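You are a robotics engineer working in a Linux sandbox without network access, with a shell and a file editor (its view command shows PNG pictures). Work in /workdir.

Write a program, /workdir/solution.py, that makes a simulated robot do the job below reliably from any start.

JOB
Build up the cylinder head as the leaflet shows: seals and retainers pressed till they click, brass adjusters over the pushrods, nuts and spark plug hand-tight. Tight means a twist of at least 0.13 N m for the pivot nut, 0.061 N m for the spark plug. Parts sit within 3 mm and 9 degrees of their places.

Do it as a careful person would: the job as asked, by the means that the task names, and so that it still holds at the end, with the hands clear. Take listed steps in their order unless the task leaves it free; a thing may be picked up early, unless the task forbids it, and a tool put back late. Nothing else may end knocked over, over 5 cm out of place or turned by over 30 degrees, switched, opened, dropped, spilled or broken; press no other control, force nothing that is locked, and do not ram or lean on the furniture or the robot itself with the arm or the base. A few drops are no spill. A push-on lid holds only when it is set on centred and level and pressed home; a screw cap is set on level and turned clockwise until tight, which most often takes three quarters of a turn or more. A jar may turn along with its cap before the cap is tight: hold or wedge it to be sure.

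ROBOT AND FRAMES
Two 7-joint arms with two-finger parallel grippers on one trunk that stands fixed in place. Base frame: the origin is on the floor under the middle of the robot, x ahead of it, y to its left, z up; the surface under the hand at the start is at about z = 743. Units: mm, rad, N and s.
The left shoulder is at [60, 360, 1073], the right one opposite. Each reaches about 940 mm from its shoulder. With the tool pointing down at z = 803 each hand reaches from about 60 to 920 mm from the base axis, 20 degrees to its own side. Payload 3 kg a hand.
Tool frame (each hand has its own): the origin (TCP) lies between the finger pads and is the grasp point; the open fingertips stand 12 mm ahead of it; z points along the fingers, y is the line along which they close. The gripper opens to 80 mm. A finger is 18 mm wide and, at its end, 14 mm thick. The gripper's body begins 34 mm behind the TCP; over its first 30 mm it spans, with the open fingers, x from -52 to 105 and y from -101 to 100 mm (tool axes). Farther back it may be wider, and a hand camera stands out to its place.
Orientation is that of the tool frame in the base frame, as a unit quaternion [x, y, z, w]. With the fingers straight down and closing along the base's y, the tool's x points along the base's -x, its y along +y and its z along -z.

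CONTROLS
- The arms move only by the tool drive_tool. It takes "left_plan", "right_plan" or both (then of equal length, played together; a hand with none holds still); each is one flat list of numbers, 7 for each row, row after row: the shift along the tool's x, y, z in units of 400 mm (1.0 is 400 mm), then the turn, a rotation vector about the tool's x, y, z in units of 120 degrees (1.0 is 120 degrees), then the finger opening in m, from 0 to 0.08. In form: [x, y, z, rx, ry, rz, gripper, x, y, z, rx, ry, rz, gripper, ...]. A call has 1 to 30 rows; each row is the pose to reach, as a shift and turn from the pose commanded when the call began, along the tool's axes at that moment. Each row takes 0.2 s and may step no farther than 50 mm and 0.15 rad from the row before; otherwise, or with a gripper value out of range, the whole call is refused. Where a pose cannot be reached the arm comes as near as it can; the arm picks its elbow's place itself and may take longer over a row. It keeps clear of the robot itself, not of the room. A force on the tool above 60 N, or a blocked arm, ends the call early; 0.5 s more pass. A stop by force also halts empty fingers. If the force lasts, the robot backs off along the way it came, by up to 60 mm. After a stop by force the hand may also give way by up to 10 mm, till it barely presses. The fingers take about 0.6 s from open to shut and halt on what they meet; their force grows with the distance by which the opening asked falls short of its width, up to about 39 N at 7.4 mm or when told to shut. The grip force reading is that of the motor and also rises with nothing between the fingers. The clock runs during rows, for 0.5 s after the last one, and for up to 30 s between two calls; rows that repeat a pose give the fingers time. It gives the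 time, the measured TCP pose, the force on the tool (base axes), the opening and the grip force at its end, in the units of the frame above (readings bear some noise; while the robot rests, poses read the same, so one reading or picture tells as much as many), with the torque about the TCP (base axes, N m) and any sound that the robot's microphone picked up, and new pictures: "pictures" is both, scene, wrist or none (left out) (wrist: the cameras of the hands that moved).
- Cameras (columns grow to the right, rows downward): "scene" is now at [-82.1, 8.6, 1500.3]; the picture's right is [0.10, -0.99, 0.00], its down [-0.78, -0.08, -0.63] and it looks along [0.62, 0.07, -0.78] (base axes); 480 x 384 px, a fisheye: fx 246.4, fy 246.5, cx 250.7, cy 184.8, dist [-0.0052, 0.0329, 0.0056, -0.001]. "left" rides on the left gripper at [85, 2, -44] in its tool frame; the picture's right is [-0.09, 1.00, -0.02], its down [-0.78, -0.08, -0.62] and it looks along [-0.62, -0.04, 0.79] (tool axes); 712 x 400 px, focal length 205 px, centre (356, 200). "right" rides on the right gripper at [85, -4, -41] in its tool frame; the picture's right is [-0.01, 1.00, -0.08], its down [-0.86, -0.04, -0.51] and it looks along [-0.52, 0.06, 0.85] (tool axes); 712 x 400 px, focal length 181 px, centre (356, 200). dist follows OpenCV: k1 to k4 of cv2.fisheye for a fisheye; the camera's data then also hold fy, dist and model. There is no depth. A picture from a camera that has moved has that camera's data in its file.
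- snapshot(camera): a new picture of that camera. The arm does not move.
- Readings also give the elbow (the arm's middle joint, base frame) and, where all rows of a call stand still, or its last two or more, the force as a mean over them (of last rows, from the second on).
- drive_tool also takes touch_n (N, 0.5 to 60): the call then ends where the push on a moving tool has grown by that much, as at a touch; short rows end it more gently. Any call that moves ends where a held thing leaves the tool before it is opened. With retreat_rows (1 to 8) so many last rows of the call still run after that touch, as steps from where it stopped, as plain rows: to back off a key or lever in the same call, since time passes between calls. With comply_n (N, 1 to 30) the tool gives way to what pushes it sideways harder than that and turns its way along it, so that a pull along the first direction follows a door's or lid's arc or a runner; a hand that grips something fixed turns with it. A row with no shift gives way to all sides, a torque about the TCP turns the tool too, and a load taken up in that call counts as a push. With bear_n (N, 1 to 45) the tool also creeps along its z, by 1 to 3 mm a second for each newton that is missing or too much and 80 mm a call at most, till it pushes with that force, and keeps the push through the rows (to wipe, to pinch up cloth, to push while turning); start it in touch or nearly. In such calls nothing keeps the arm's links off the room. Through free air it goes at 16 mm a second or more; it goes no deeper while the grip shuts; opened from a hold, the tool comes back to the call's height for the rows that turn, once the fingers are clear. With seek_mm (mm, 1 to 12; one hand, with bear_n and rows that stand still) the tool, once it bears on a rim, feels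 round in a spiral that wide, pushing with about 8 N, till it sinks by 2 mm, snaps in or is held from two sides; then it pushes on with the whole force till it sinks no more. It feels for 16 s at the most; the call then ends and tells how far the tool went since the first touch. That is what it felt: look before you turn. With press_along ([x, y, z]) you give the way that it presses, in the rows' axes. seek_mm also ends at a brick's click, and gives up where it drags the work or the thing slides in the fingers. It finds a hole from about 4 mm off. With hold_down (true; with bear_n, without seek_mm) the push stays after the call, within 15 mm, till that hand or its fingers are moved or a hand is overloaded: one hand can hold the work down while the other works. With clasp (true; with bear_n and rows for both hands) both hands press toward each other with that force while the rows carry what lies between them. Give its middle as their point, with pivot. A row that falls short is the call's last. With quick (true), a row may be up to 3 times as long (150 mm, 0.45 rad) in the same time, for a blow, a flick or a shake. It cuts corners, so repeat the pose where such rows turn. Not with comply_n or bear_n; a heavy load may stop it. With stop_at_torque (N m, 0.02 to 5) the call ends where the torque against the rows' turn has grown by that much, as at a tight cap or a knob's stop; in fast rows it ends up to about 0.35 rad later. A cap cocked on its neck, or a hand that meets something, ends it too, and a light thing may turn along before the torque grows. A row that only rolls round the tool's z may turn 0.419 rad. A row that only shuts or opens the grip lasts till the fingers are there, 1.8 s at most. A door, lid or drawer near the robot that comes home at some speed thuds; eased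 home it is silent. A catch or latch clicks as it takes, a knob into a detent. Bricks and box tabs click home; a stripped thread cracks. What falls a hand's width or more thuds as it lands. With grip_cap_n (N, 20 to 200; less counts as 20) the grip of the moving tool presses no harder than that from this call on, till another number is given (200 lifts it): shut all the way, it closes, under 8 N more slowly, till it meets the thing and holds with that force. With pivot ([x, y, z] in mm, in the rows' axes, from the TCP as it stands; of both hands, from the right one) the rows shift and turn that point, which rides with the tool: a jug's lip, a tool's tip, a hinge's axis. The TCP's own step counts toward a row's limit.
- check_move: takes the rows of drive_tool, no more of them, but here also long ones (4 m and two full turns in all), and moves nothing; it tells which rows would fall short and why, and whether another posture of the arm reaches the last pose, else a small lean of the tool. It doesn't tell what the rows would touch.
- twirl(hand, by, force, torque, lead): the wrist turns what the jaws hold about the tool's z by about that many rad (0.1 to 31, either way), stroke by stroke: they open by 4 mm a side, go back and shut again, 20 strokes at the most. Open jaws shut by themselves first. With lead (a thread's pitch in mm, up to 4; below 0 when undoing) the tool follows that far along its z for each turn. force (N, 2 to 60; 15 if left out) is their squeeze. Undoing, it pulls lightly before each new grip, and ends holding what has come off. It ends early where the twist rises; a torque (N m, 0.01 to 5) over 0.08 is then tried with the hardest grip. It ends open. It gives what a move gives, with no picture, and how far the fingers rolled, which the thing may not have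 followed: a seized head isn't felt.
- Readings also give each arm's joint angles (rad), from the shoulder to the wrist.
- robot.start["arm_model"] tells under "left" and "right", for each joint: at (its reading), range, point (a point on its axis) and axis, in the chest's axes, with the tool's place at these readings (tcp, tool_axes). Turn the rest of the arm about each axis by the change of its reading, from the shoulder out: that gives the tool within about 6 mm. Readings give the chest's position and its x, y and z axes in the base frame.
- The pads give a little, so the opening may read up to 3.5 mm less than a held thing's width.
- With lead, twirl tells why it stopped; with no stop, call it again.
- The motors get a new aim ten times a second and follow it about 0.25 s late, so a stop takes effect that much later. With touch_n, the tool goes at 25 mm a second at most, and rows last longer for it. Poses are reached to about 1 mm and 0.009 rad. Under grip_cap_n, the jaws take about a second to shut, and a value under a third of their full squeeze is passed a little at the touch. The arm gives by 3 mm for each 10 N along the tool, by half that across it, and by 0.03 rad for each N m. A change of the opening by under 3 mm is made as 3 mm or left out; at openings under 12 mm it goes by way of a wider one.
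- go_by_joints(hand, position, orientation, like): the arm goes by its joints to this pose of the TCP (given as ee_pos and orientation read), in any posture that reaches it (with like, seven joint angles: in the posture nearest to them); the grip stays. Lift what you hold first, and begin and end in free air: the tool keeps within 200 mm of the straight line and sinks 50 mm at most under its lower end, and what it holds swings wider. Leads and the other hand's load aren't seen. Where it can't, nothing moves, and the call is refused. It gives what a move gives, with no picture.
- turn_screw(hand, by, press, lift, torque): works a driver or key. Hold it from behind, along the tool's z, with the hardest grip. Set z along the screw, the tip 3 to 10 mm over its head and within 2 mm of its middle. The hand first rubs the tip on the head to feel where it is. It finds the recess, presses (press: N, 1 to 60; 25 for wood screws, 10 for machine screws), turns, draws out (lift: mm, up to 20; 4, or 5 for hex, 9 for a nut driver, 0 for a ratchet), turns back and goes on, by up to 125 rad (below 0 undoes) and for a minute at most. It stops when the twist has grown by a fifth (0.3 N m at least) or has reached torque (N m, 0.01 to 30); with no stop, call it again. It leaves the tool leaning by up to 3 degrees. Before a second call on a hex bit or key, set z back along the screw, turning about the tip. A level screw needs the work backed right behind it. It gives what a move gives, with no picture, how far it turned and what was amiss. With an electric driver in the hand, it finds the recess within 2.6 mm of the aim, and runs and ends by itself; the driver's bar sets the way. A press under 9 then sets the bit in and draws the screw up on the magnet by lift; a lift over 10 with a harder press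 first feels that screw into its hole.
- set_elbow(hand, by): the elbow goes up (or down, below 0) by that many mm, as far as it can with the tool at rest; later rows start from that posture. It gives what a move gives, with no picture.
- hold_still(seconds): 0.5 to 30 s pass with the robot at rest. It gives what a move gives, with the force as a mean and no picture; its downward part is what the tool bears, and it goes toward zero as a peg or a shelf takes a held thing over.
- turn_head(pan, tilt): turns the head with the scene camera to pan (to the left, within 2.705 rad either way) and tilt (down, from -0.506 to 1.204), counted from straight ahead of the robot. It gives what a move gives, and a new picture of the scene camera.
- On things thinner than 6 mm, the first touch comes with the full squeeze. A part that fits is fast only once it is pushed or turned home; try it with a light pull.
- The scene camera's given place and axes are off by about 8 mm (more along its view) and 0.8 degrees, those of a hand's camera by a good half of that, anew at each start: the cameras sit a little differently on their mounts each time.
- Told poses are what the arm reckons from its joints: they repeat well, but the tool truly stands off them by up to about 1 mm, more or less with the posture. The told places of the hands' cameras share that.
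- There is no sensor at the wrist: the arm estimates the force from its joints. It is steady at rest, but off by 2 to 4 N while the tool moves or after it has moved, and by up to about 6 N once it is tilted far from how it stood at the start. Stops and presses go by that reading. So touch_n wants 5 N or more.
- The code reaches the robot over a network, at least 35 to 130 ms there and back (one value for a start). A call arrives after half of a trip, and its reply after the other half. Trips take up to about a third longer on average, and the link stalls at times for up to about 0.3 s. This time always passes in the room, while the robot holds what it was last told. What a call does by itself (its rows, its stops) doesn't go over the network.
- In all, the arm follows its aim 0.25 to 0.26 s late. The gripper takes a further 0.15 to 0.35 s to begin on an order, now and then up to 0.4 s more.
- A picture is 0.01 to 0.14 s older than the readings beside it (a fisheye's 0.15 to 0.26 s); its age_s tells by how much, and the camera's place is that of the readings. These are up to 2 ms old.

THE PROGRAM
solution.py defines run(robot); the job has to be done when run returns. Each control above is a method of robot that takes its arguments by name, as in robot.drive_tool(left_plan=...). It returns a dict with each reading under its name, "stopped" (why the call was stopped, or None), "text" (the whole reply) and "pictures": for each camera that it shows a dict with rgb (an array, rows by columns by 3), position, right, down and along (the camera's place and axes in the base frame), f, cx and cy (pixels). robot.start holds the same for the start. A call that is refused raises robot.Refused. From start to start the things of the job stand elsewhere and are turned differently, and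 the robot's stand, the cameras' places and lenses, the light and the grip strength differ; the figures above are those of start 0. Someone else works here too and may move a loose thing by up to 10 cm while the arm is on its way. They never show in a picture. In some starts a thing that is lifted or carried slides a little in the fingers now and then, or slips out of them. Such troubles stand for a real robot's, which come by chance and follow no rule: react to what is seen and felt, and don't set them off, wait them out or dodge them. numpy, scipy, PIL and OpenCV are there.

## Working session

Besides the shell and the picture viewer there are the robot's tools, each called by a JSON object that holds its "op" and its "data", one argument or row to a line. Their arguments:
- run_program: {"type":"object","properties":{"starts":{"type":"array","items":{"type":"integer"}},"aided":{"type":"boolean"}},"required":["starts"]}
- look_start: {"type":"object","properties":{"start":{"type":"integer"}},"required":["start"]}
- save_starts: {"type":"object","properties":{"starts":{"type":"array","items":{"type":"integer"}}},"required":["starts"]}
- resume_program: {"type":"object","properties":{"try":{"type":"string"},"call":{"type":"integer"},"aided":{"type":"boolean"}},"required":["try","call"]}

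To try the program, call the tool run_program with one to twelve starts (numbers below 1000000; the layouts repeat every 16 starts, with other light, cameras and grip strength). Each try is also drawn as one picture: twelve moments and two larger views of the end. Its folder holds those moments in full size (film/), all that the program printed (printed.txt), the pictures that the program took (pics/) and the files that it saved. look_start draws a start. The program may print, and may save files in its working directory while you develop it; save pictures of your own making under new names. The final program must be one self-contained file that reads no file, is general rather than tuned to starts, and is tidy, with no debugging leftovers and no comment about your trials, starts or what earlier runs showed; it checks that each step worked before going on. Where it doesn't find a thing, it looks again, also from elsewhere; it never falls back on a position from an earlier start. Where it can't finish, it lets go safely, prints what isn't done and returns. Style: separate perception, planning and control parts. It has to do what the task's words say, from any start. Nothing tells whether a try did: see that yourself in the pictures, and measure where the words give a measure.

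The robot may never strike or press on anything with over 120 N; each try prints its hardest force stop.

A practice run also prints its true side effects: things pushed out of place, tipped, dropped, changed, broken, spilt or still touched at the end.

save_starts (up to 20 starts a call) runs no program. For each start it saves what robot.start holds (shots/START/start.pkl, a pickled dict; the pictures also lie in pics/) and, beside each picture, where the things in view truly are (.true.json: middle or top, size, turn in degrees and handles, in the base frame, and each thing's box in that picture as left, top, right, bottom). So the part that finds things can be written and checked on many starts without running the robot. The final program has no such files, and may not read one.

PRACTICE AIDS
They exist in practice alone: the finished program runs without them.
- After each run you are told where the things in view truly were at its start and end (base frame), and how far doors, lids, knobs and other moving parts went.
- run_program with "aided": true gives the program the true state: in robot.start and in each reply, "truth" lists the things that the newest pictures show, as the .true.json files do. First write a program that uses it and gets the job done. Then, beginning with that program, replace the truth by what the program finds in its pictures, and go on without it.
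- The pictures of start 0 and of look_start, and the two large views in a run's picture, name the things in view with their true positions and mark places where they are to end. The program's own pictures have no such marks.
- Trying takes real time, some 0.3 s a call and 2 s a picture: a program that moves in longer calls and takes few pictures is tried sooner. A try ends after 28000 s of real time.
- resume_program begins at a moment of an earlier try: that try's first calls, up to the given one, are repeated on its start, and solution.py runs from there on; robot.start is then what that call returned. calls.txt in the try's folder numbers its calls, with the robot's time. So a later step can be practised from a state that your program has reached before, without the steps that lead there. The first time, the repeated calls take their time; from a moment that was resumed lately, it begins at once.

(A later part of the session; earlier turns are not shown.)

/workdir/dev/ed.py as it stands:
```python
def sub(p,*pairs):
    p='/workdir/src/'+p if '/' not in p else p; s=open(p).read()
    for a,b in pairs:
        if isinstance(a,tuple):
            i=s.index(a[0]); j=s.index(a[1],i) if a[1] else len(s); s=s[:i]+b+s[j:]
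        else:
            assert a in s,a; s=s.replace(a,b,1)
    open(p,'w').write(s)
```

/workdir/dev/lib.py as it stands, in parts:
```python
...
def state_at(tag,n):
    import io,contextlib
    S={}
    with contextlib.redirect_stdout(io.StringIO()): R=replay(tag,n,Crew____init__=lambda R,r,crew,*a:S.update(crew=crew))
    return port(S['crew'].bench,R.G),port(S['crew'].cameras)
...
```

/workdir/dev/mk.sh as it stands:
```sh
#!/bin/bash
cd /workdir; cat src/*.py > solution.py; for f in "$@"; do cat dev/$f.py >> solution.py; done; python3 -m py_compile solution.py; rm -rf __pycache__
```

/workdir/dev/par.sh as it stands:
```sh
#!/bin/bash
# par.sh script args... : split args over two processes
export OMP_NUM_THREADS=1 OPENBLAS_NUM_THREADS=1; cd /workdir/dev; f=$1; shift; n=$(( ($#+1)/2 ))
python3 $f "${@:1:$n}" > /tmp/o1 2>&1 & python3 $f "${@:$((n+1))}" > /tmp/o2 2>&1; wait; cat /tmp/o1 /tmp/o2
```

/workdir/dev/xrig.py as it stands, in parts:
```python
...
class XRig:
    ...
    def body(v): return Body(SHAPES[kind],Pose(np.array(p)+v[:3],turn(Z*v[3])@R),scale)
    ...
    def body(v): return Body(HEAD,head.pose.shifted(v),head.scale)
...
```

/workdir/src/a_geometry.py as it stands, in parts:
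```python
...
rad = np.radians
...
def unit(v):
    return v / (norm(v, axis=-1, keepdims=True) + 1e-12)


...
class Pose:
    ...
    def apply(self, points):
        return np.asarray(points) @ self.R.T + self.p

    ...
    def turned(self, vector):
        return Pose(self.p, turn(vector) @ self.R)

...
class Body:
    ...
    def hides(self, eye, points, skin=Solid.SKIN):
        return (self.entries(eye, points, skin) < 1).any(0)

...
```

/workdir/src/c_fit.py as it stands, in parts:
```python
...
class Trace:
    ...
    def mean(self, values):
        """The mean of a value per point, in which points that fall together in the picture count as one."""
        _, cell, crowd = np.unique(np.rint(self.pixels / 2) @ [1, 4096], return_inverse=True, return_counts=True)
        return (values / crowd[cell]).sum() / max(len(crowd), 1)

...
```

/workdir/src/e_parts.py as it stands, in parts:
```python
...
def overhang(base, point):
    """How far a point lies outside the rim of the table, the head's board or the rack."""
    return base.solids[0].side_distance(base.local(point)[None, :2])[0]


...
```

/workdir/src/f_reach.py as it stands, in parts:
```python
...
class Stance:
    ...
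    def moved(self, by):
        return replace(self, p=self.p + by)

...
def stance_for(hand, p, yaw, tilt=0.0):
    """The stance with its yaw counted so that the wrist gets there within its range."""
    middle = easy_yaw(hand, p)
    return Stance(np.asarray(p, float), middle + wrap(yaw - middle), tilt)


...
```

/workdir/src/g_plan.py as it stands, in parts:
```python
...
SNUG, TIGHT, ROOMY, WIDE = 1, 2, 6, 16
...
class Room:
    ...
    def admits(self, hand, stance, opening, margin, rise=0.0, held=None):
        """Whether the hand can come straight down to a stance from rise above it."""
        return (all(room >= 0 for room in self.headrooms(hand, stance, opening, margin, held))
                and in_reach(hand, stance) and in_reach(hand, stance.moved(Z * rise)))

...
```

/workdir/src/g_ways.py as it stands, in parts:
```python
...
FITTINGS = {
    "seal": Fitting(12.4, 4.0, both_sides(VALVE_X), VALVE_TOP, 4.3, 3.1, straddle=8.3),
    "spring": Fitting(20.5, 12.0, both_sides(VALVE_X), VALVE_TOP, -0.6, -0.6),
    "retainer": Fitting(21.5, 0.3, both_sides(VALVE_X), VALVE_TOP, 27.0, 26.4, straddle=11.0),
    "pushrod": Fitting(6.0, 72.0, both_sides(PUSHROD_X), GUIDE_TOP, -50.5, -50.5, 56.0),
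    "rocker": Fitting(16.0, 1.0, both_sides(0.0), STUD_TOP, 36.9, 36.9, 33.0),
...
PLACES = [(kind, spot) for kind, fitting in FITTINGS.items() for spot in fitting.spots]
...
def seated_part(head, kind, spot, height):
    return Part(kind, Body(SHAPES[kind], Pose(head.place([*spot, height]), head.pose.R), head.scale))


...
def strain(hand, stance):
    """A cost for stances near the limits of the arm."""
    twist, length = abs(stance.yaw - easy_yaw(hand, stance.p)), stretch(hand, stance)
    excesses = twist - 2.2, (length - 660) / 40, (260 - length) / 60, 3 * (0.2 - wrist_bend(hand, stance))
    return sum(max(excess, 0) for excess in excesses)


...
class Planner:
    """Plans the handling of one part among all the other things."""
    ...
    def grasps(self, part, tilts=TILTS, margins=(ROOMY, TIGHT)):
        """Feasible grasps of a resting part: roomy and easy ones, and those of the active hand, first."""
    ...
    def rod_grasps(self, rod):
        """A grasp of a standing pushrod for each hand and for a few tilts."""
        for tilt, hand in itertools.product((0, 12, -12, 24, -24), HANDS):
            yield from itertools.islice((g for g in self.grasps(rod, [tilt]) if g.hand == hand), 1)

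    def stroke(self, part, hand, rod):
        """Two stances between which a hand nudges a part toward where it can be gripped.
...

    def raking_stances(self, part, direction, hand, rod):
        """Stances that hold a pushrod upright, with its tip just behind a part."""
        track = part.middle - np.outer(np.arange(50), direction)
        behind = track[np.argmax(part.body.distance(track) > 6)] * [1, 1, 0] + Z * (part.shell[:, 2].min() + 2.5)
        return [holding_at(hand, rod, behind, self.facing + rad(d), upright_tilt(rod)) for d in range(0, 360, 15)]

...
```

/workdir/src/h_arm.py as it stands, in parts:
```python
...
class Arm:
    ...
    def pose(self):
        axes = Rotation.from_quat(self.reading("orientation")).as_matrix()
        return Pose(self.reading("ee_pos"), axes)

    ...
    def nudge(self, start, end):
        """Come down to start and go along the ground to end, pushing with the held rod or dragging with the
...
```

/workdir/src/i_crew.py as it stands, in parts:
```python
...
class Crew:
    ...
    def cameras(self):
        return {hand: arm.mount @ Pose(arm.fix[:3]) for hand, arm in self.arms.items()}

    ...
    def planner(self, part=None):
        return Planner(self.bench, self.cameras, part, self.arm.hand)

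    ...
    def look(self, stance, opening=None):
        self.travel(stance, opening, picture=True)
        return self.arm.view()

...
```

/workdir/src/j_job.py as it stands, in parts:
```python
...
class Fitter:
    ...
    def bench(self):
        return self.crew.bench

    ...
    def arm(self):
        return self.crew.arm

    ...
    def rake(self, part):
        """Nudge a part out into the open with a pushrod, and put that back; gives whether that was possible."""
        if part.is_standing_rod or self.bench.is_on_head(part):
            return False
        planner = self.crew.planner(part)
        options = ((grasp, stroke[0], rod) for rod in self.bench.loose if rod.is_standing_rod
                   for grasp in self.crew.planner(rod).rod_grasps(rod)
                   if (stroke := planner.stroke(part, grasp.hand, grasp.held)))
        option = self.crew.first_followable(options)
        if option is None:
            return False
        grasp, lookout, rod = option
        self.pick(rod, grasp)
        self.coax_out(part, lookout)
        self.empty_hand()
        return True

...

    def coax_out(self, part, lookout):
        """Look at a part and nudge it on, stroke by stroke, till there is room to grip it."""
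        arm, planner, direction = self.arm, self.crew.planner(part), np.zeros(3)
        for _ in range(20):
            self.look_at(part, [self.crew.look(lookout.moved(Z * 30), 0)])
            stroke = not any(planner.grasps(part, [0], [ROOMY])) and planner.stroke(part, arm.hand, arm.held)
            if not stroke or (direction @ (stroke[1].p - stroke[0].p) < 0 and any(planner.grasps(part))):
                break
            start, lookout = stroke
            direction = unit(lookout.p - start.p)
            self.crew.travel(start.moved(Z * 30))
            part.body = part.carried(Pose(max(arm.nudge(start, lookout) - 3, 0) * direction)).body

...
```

View /workdir/v/a.png

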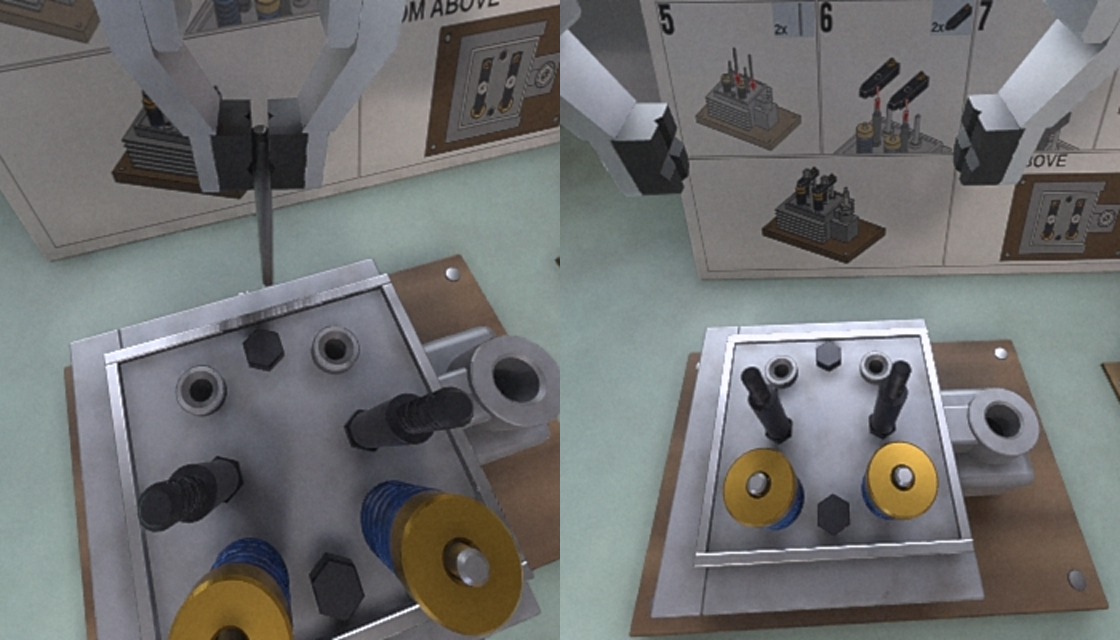

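```bash
cd /workdir/dev && cat > x.py <<'EOF'
from ed import sub
sub('g_ways.py',
('''    def raking_stances(self''','''    def lookout(self, part, hand, stance):
        """A stance over that of a stroke, turned so that as little as may be of the part is hidden."""
        def drawback(turned):
            eye = turned.pose.apply(self.cameras[hand].p)
            hidden = np.any([body.hides(eye, part.shell, -2) for body in self.bench.fixed], 0).mean()
            return hidden + 0.15 * (abs(turned.yaw - stance.yaw) + strain(hand, turned))

        over = stance.moved(30 * Z)
        others = [stance_for(hand, over.p, over.yaw + rad(degrees), over.tilt) for degrees in range(15, 360, 15)]
        return min([over] + [s for s in others if self.room.admits(hand, s, 6, ROOMY, 60)], key=drawback)

    def raking_stances(self'''))
sub('j_job.py',
('''        planner = self.crew.planner(part)
        options = ((grasp, stroke[0], rod) for rod in self.bench.loose if rod.is_standing_rod
                   for grasp in self.crew.planner(rod).rod_grasps(rod)
''','''        planner, rods = self.crew.planner(part), [rod for rod in self.bench.loose if rod.is_standing_rod]
        rods.sort(key=lambda rod: overhang(self.bench.rack, rod.middle) > 0)  # one from a hole is safest to put back
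        options = ((grasp, stroke[0], rod) for rod in rods for grasp in self.crew.planner(rod).rod_grasps(rod)
'''),
("        grasp, lookout, rod = option\n","        grasp, start, rod = option\n"),
("        self.coax_out(part, lookout)\n","        self.coax_out(part, start)\n"),
("    def coax_out(self, part, lookout):","    def coax_out(self, part, beside):"),
("self.crew.look(lookout.moved(Z * 30), 0)","self.crew.look(planner.lookout(part, arm.hand, beside), 0)"),
("""            start, lookout = stroke
            direction = unit(lookout.p - start.p)
""","""            start, beside = stroke
            direction = unit(beside.p - start.p)
"""),
("arm.nudge(start, lookout)","arm.nudge(start, beside)"))
EOF
python3 x.py && ./mk.sh rec && awk 'length>120' ../src/*.py | wc -l; export OMP_NUM_THREADS=1 OPENBLAS_NUM_THREADS=1; cat > t59.py <<'EOF'
from lib import *
for tag in sys.argv[1:]:
    b,c=state_at(tag,22)
    b.loose=[p for p in b.loose if p.kind not in ('seal','spring','retainer')]
    b.fitted=[seated_part(b.head,k,s,FITTINGS[k].final) for k,s in PLACES[:6]]
    for part in b.loose:
        P=Planner(b,c,part,'left')
        if any(P.grasps(part)): continue
        for rod in [r for r in b.loose if r.is_standing_rod]:
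            for g in itertools.islice(Planner(b,c,rod,'left').rod_grasps(rod),2):
                s=P.stroke(part,g.hand,g.held)
                if not s: continue
                l=P.lookout(part,g.hand,s[0])
                hid=lambda q:np.any([x.hides(q.pose.apply(c[g.hand].p),part.shell) for x in b.fixed],0).mean()
                print(tag,part.kind,'rod over %.0f'%overhang(b.rack,rod.middle),g.hand,'stroke yaw %.0f hidden %.2f -> yaw %.0f hidden %.2f'%(np.degrees(s[0].yaw),hid(s[0].moved(30*Z)),np.degrees(l.yaw),hid(l)))
EOF
./par.sh t59.py 044_start153 030_start137
```

```text
0
044_start153 nut rod over 8 left stroke yaw -136 hidden 0.00 -> yaw -136 hidden 0.00
044_start153 nut rod over -17 left stroke yaw -1 hidden 0.99 -> yaw -76 hidden 0.00
030_start137 nut rod over -18 left stroke yaw -1 hidden 0.97 -> yaw -76 hidden 0.00
030_start137 nut rod over 8 left stroke yaw -31 hidden 0.97 -> yaw -76 hidden 0.00
```

```bash
cd /workdir && cat dev/mk.sh && ls src dev keep && wc -l solution.py src/*.py && tail -40 solution.py
```

```text
#!/bin/bash
cd /workdir; cat src/*.py > solution.py; for f in "$@"; do cat dev/$f.py >> solution.py; done; python3 -m py_compile solution.py; rm -rf __pycache__
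dev:
all.py
ba.py
base.py
calls.py
dims.py
dipt.py
drop.py
e1.py
e2.py
e3.py
e4.py
e5.py
e6.py
e7.py
e8.py
e9.py
ed.py
flip.py
j1.py
last.py
lib.py
m1.py
mid.py
mk.sh
par.sh
r1.py
r10.py
r11.py
r12.py
r13.py
r14.py
r15.py
r16.py
r17.py
r18.py
r19.py
r2.py
r20.py
r21.py
r22.py
r23.py
r24.py
r25.py
r26.py
r27.py
r28.py
r29.py
r3.py
r30.py
r31.py
r32.py
r33.py
r34.py
r35.py
r36.py
r37.py
r38.py
r39.py
r4.py
r40.py
r41.py
r42.py
r43.py
r44.py
r45.py
r46.py
r5.py
r6.py
r6h.py
r7.py
r8.py
r9.py
rec.py
rods.py
t1.py
t10.py
t11.py
t12.py
t13.py
t14.py
t15.py
t16.py
t17.py
t18.py
t19.py
t2.py
t20.py
t21.py
t22.py
t23.py
t3.py
t30.py
t31.py
t32.py
t33.py
t34.py
t4.py
t5.py
t50.py
t51.py
t52.py
t53.py
t54.py
t55.py
t56.py
t57.py
t58.py
t59.py
t6.py
t7.py
t7b.py
t8.py
t9.py
util.py
v1.py
x.py
x1.npy
x1b.npy
xrig.py

keep:
cal0.pkl
cal10.pkl
cal11.pkl
cal12.pkl
cal13.pkl
cal14.pkl
cal18.pkl
cal3.pkl
cal33.pkl
cal38.pkl
cal4.pkl
cal5.pkl
cal7.pkl
cal8.pkl
cal9.pkl
ev_014_start10.pkl
ev_014_start12.pkl
ev_014_start4.pkl
ev_014_start8.pkl
ev_48.pkl
ev_49.pkl
ev_50.pkl
ev_53.pkl
ev_54.pkl
ev_55.pkl
ev_57.pkl
ev_59.pkl
ev_63.pkl
ev_d021_start53.pkl
ev_d021_start81.pkl
ev_d021_start85.pkl
ev_d021_start88.pkl
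ev_d021_start89.pkl
ev_d021_start91.pkl
ev_d77.pkl
ev_d78.pkl
ev_d79.pkl
ev_d80.pkl
ev_d81.pkl
ev_d82.pkl
ev_d84.pkl
ev_d86.pkl
ev_d87.pkl
ev_d88.pkl
ev_d90.pkl
ev_d91.pkl
find_021_start53.pkl
find_021_start76.pkl
find_021_start81.pkl
find_021_start83.pkl
find_021_start85.pkl
find_021_start88.pkl
find_021_start89.pkl
find_021_start91.pkl
find_021_start92.pkl
find_021_start95.pkl
find_022_start53.pkl
find_022_start76.pkl
find_022_start83.pkl
find_022_start89.pkl
find_022_start91.pkl
find_022_start92.pkl
find_022_start95.pkl
find_022_start97.pkl
find_023_start104.pkl
find_023_start105.pkl
find_023_start106.pkl
find_025_start111.pkl
find_025_start89.pkl
find_025_start98.pkl
find_025_start99.pkl
find_028_start122.pkl
find_028_start127.pkl
find_030_start130.pkl
find_030_start131.pkl
fix0.pkl
fix10.pkl
fix11.pkl
fix12.pkl
fix13.pkl
fix14.pkl
fix18.pkl
fix3.pkl
fix33.pkl
fix38.pkl
fix4.pkl
fix5.pkl
fix7.pkl
fix8.pkl
fix9.pkl
held_019_start81.pkl
held_019_start83.pkl
held_019_start85.pkl
held_019_start87.pkl
held_019_start88.pkl
held_019_start89.pkl
held_019_start91.pkl
held_019_start92.pkl
held_019_start94.pkl
held_019_start95.pkl
held_021_start53.pkl
held_021_start76.pkl
held_021_start81.pkl
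held_021_start83.pkl
held_021_start85.pkl
held_021_start88.pkl
held_021_start89.pkl
held_021_start91.pkl
held_021_start92.pkl
held_021_start95.pkl
held_022_start53.pkl
held_022_start76.pkl
held_022_start83.pkl
held_022_start89.pkl
held_022_start91.pkl
held_022_start92.pkl
held_022_start95.pkl
held_022_start97.pkl
held_023_start100.pkl
held_023_start101.pkl
held_023_start102.pkl
held_023_start103.pkl
held_023_start104.pkl
held_023_start105.pkl
held_023_start106.pkl
held_023_start107.pkl
held_023_start108.pkl
held_023_start109.pkl
leaf_0053.pkl
leaf_0076.pkl
leaf_0081.pkl
leaf_0083.pkl
leaf_0085.pkl
leaf_0097.pkl
leaf_0098.pkl
leaf_0099.pkl
leaf_0100.pkl
leaf_0101.pkl
leaf_0102.pkl
leaf_0103.pkl
leaf_0104.pkl
leaf_0105.pkl
leaf_0106.pkl
leaf_0107.pkl
leaf_0108.pkl
leaf_0109.pkl
leaf_0110.pkl
leaf_0111.pkl
leaf_0112.pkl
leaf_0113.pkl
leaf_0115.pkl
leaf_0116.pkl
leaf_0117.pkl
leaf_0118.pkl
leaf_0119.pkl
leaf_0120.pkl
leaf_0121.pkl
leaf_0122.pkl
leaf_0123.pkl
leaf_0124.pkl
leaf_0125.pkl
leaf_0126.pkl
leaf_0127.pkl
leaf_0128.pkl
leaf_0129.pkl
leaf_0130.pkl
leaf_0131.pkl
leaf_0132.pkl
leaf_0133.pkl
leaf_0134.pkl
leaf_0135.pkl
leaf_0136.pkl
leaf_0137.pkl
leaf_1005.pkl
leaf_1007.pkl
look_021_start53.pkl
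look_021_start76.pkl
look_021_start81.pkl
look_021_start83.pkl
look_021_start85.pkl
look_021_start88.pkl
look_021_start89.pkl
look_021_start91.pkl
look_021_start92.pkl
look_021_start95.pkl
look_022_start53.pkl
look_022_start76.pkl
look_022_start83.pkl
look_022_start89.pkl
look_022_start91.pkl
look_022_start92.pkl
look_022_start95.pkl
look_022_start97.pkl
look_023_start104.pkl
look_023_start105.pkl
look_023_start106.pkl
look_025_start111.pkl
look_025_start89.pkl
look_025_start98.pkl
look_025_start99.pkl
look_028_start122.pkl
look_028_start127.pkl
rodfail_025_start111.pkl
rodfail_025_start89.pkl
rodfail_025_start98.pkl
rodpick_025_start111.pkl
rodpick_025_start96.pkl
rodpick_025_start98.pkl
rodpick_025_start99.pkl
rodpick_030_start128.pkl
rodpick_030_start129.pkl
rodpick_030_start130.pkl
rodpick_030_start131.pkl
rodpick_030_start132.pkl
rodpick_030_start133.pkl
rodpick_030_start134.pkl
rodpick_030_start135.pkl
rodpick_030_start136.pkl
rodpick_030_start137.pkl
rodpick_035_start1005.pkl
rodpick_035_start1007.pkl
rods_021.pkl
rods_025.pkl
rods_028.pkl
solution_034.py
solution_045.py
src_025
src_030
src_v0

src:
a_geometry.py
b_models.py
c_fit.py
d_scene.py
e_parts.py
e_sight.py
f_reach.py
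g_plan.py
g_ways.py
h_arm.py
i_crew.py
j_job.py
  2585 solution.py
   242 src/a_geometry.py
   106 src/b_models.py
   232 src/c_fit.py
   143 src/d_scene.py
   368 src/e_parts.py
   130 src/e_sight.py
   112 src/f_reach.py
   114 src/g_plan.py
   366 src/g_ways.py
   263 src/h_arm.py
   133 src/i_crew.py
   350 src/j_job.py
  5144 total
            self.crew.travel(rest_stance(self.arm.hand))


def run(robot):
    fitter = Fitter(robot)
    try:
        fitter.build()
    except Exception as trouble:
        print(f"Stopped: {trouble!r}")
    fitter.withdraw()
    if fitter.todo:
        print("Not done:", ", ".join(kind for kind, _ in fitter.todo))
    else:
        print("The cylinder head is built up.")


import pickle as _pickle, traceback as _tb
class _Rec:
    def __init__(s, robot):
        s.robot=robot; s.Refused=robot.Refused; s.start=robot.start; s.log=[('start',{},s.slim(robot.start))]
    def slim(s, r):
        r=dict(r); r['pictures']={c:{k:v for k,v in p.items() if k!='rgb'} for c,p in (r.get('pictures') or {}).items()}; return r
    def __getattr__(s, name):
        def call(**kw):
            try: r=getattr(s.robot,name)(**kw)
            except s.Refused as e: s.log.append((name,kw,str(e))); raise
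            s.log.append((name,kw,s.slim(r))); return r
        return call
_run=run
def run(robot):
    rec=_Rec(robot)
    try: _run(rec)
    except Exception: print(_tb.format_exc()[-900:])
    _pickle.dump(rec.log,open('log.pkl','wb'))
_build=Fitter.build
def _b(self):
    try: _build(self)
    except (Impasse,Setback): raise
    except Exception: print(_tb.format_exc()[-700:]); raise
Fitter.build=_b
```

```bash
cd /workdir && cat src/*.py > /tmp/cur.py; diff keep/solution_045.py solution.py | head -200
```

```text
1771a1772,1782
>     def lookout(self, part, hand, stance):
>         """A stance over that of a stroke, turned so that as little as may be of the part is hidden."""
>         def drawback(turned):
>             eye = turned.pose.apply(self.cameras[hand].p)
>             hidden = np.any([body.hides(eye, part.shell, -2) for body in self.bench.fixed], 0).mean()
>             return hidden + 0.15 * (abs(turned.yaw - stance.yaw) + strain(hand, turned))
> 
>         over = stance.moved(30 * Z)
>         others = [stance_for(hand, over.p, over.yaw + rad(degrees), over.tilt) for degrees in range(15, 360, 15)]
>         return min([over] + [s for s in others if self.room.admits(hand, s, 6, ROOMY, 60)], key=drawback)
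> 
2491,2493c2502,2504
<         planner = self.crew.planner(part)
<         options = ((grasp, stroke[0], rod) for rod in self.bench.loose if rod.is_standing_rod
<                    for grasp in self.crew.planner(rod).rod_grasps(rod)
---
>         planner, rods = self.crew.planner(part), [rod for rod in self.bench.loose if rod.is_standing_rod]
>         rods.sort(key=lambda rod: overhang(self.bench.rack, rod.middle) > 0)  # one from a hole is safest to put back
>         options = ((grasp, stroke[0], rod) for rod in rods for grasp in self.crew.planner(rod).rod_grasps(rod)
2498c2509
<         grasp, lookout, rod = option
---
>         grasp, start, rod = option
2500c2511
<         self.coax_out(part, lookout)
---
>         self.coax_out(part, start)
2516c2527
<     def coax_out(self, part, lookout):
---
>     def coax_out(self, part, beside):
2520c2531
<             self.look_at(part, [self.crew.look(lookout.moved(Z * 30), 0)])
---
>             self.look_at(part, [self.crew.look(planner.lookout(part, arm.hand, beside), 0)])
2524,2525c2535,2536
<             start, lookout = stroke
<             direction = unit(lookout.p - start.p)
---
>             start, beside = stroke
>             direction = unit(beside.p - start.p)
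2527c2538
<             part.body = part.carried(Pose(max(arm.nudge(start, lookout) - 3, 0) * direction)).body
---
>             part.body = part.carried(Pose(max(arm.nudge(start, beside) - 3, 0) * direction)).body
2548a2560,2585
> 
> 
> import pickle as _pickle, traceback as _tb
> class _Rec:
>     def __init__(s, robot):
>         s.robot=robot; s.Refused=robot.Refused; s.start=robot.start; s.log=[('start',{},s.slim(robot.start))]
>     def slim(s, r):
>         r=dict(r); r['pictures']={c:{k:v for k,v in p.items() if k!='rgb'} for c,p in (r.get('pictures') or {}).items()}; return r
>     def __getattr__(s, name):
>         def call(**kw):
>             try: r=getattr(s.robot,name)(**kw)
>             except s.Refused as e: s.log.append((name,kw,str(e))); raise
>             s.log.append((name,kw,s.slim(r))); return r
>         return call
> _run=run
> def run(robot):
>     rec=_Rec(robot)
>     try: _run(rec)
>     except Exception: print(_tb.format_exc()[-900:])
>     _pickle.dump(rec.log,open('log.pkl','wb'))
> _build=Fitter.build
> def _b(self):
>     try: _build(self)
>     except (Impasse,Setback): raise
>     except Exception: print(_tb.format_exc()[-700:]); raise
> Fitter.build=_b
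```

{"op": "run_program", "data": {
  "starts": [1017,169,185,201],
  "aided": true
}}

```text
start 1017: the program ran to its end; ended at 1346 s after 367 calls; force stops 0; side effects: none; picture: runs/046_start1017/film.png
truly, at the start (base frame, mm): valve spring middle [438.0, 129.0, 746.0], turned -169.0 degrees; pushrod middle [674.0, -56.0, 780.0], turned 92.0 degrees; rocker arm middle [424.0, 361.0, 742.0], turned 176.0 degrees; valve spring middle [395.0, 213.0, 746.0], turned 61.0 degrees; pushrod middle [704.0, -126.0, 780.0], turned 104.0 degrees; rocker arm middle [565.0, -117.0, 742.0], turned 43.0 degrees; stem seal middle [424.0, 67.0, 739.0], turned -8.0 degrees; spring retainer middle [745.0, -38.0, 738.0], turned -103.0 degrees; pivot nut middle [368.0, 152.0, 740.0], turned 64.0 degrees; stem seal middle [469.0, 479.0, 739.0], turned -58.0 degrees; spring retainer middle [449.0, 8.0, 738.0], turned 160.0 degrees; spark plug middle [490.0, -116.0, 744.0], turned -34.0 degrees; leaflet middle [846.0, 91.0, 859.0], turned -77.0 degrees
truly, at the end (base frame, mm): valve spring middle [569.0, 141.0, 825.0], turned -169.0 degrees; pushrod middle [626.0, 113.0, 807.0], turned -46.0 degrees; rocker arm middle [603.0, 107.0, 856.0], turned -76.0 degrees; valve spring middle [579.0, 101.0, 825.0], turned 61.0 degrees; pushrod middle [616.0, 154.0, 807.0], turned 123.0 degrees; rocker arm middle [593.0, 148.0, 856.0], turned -76.0 degrees; spring retainer middle [579.0, 100.0, 842.0], turned -83.0 degrees; pivot nut middle [592.0, 147.0, 864.0], turned 75.0 degrees; spring retainer middle [568.0, 141.0, 842.0], turned 160.0 degrees; pivot nut middle [603.0, 107.0, 864.0], turned 66.0 degrees; spark plug middle [616.0, 57.0, 833.0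], turned 23.0 degrees
seal: the seal is not where it was
pushrod: the pushrod slipped out of the fingers
the rocker has slid in the fingers
The cylinder head is built up.

start 169: the program ran to its end; ended at 1241 s after 335 calls; force stops 0; side effects: none; picture: runs/046_start169/film.png
truly, at the start (base frame, mm): valve spring middle [438.0, 129.0, 746.0], turned -169.0 degrees; pushrod middle [674.0, -56.0, 780.0], turned 92.0 degrees; rocker arm middle [424.0, 361.0, 742.0], turned 176.0 degrees; valve spring middle [395.0, 213.0, 746.0], turned 61.0 degrees; pushrod middle [703.0, -125.0, 780.0], turned 104.0 degrees; rocker arm middle [565.0, -117.0, 742.0], turned 43.0 degrees; stem seal middle [424.0, 67.0, 739.0], turned -8.0 degrees; spring retainer middle [745.0, -38.0, 738.0], turned -103.0 degrees; pivot nut middle [368.0, 152.0, 740.0], turned 64.0 degrees; stem seal middle [469.0, 479.0, 739.0], turned -58.0 degrees; spring retainer middle [449.0, 8.0, 738.0], turned 160.0 degrees; spark plug middle [490.0, -116.0, 744.0], turned -34.0 degrees
truly, at the end (base frame, mm): valve spring middle [569.0, 141.0, 825.0], turned -169.0 degrees; pushrod middle [616.0, 154.0, 807.0], turned 96.0 degrees; rocker arm middle [603.0, 107.0, 856.0], turned -76.0 degrees; valve spring middle [578.0, 100.0, 825.0], turned 61.0 degrees; pushrod middle [626.0, 113.0, 807.0], turned 115.0 degrees; rocker arm middle [592.0, 147.0, 856.0], turned -76.0 degrees; spring retainer middle [568.0, 141.0, 842.0], turned -84.0 degrees; pivot nut middle [592.0, 147.0, 864.0], turned 70.0 degrees; spring retainer middle [579.0, 100.0, 842.0], turned 159.0 degrees; pivot nut middle [603.0, 107.0, 864.0], turned 89.0 degrees; spark plug middle [616.0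, 57.0, 833.0], turned 25.0 degrees
The cylinder head is built up.

start 185: the program ran to its end; ended at 1206 s after 311 calls; force stops 0; side effects: none; picture: runs/046_start185/film.png
truly, at the start (base frame, mm): valve spring middle [438.0, 129.0, 746.0], turned -169.0 degrees; pushrod middle [674.0, -56.0, 780.0], turned 92.0 degrees; rocker arm middle [424.0, 361.0, 742.0], turned 176.0 degrees; valve spring middle [395.0, 213.0, 746.0], turned 61.0 degrees; pushrod middle [703.0, -125.0, 780.0], turned 104.0 degrees; rocker arm middle [565.0, -117.0, 742.0], turned 43.0 degrees; stem seal middle [424.0, 67.0, 739.0], turned -8.0 degrees; spring retainer middle [745.0, -38.0, 738.0], turned -103.0 degrees; pivot nut middle [368.0, 152.0, 740.0], turned 64.0 degrees; stem seal middle [469.0, 479.0, 739.0], turned -58.0 degrees; spring retainer middle [449.0, 8.0, 738.0], turned 160.0 degrees; spark plug middle [490.0, -116.0, 744.0], turned -34.0 degrees; leaflet middle [846.0, 91.0, 859.0], turned -77.0 degrees
truly, at the end (base frame, mm): valve spring middle [569.0, 141.0, 825.0], turned -169.0 degrees; pushrod middle [617.0, 154.0, 807.0], turned 96.0 degrees; rocker arm middle [593.0, 148.0, 856.0], turned -76.0 degrees; valve spring middle [578.0, 100.0, 825.0], turned 60.0 degrees; pushrod middle [627.0, 113.0, 807.0], turned 109.0 degrees; rocker arm middle [602.0, 107.0, 856.0], turned -75.0 degrees; spring retainer middle [568.0, 141.0, 842.0], turned -84.0 degrees; pivot nut middle [603.0, 107.0, 864.0], turned 67.0 degrees; spring retainer middle [579.0, 100.0, 842.0], turned 160.0 degrees; pivot nut middle [592.0, 147.0, 864.0], turned -121.0 degrees; spark plug middle [616.0, 57.0, 833.0], turned 27.0 degrees
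The cylinder head is built up.

start 201: the program ran to its end; ended at 1217 s after 296 calls; force stops 0; side effects: none; picture: runs/046_start201/film.png
truly, at the start (base frame, mm): valve spring middle [438.0, 129.0, 746.0], turned -169.0 degrees; pushrod middle [674.0, -56.0, 780.0], turned 92.0 degrees; rocker arm middle [424.0, 361.0, 742.0], turned 176.0 degrees; valve spring middle [395.0, 213.0, 746.0], turned 61.0 degrees; pushrod middle [703.0, -125.0, 780.0], turned 104.0 degrees; rocker arm middle [565.0, -117.0, 742.0], turned 43.0 degrees; stem seal middle [424.0, 67.0, 739.0], turned -8.0 degrees; spring retainer middle [745.0, -38.0, 738.0], turned -103.0 degrees; pivot nut middle [368.0, 152.0, 740.0], turned 64.0 degrees; stem seal middle [469.0, 479.0, 739.0], turned -58.0 degrees; spring retainer middle [449.0, 8.0, 738.0], turned 160.0 degrees; spark plug middle [490.0, -116.0, 744.0], turned -34.0 degrees
truly, at the end (base frame, mm): valve spring middle [569.0, 141.0, 825.0], turned -169.0 degrees; pushrod middle [617.0, 154.0, 807.0], turned 96.0 degrees; rocker arm middle [593.0, 147.0, 856.0], turned -76.0 degrees; valve spring middle [579.0, 101.0, 825.0], turned 61.0 degrees; pushrod middle [626.0, 113.0, 807.0], turned 115.0 degrees; rocker arm middle [603.0, 107.0, 856.0], turned -76.0 degrees; spring retainer middle [568.0, 141.0, 842.0], turned -84.0 degrees; pivot nut middle [592.0, 147.0, 864.0], turned 69.0 degrees; spring retainer middle [579.0, 100.0, 842.0], turned 160.0 degrees; pivot nut middle [603.0, 107.0, 864.0], turned 74.0 degrees; spark plug middle [616.0, 57.0, 833.0], turned 24.0 degrees
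The cylinder head is built up.
```

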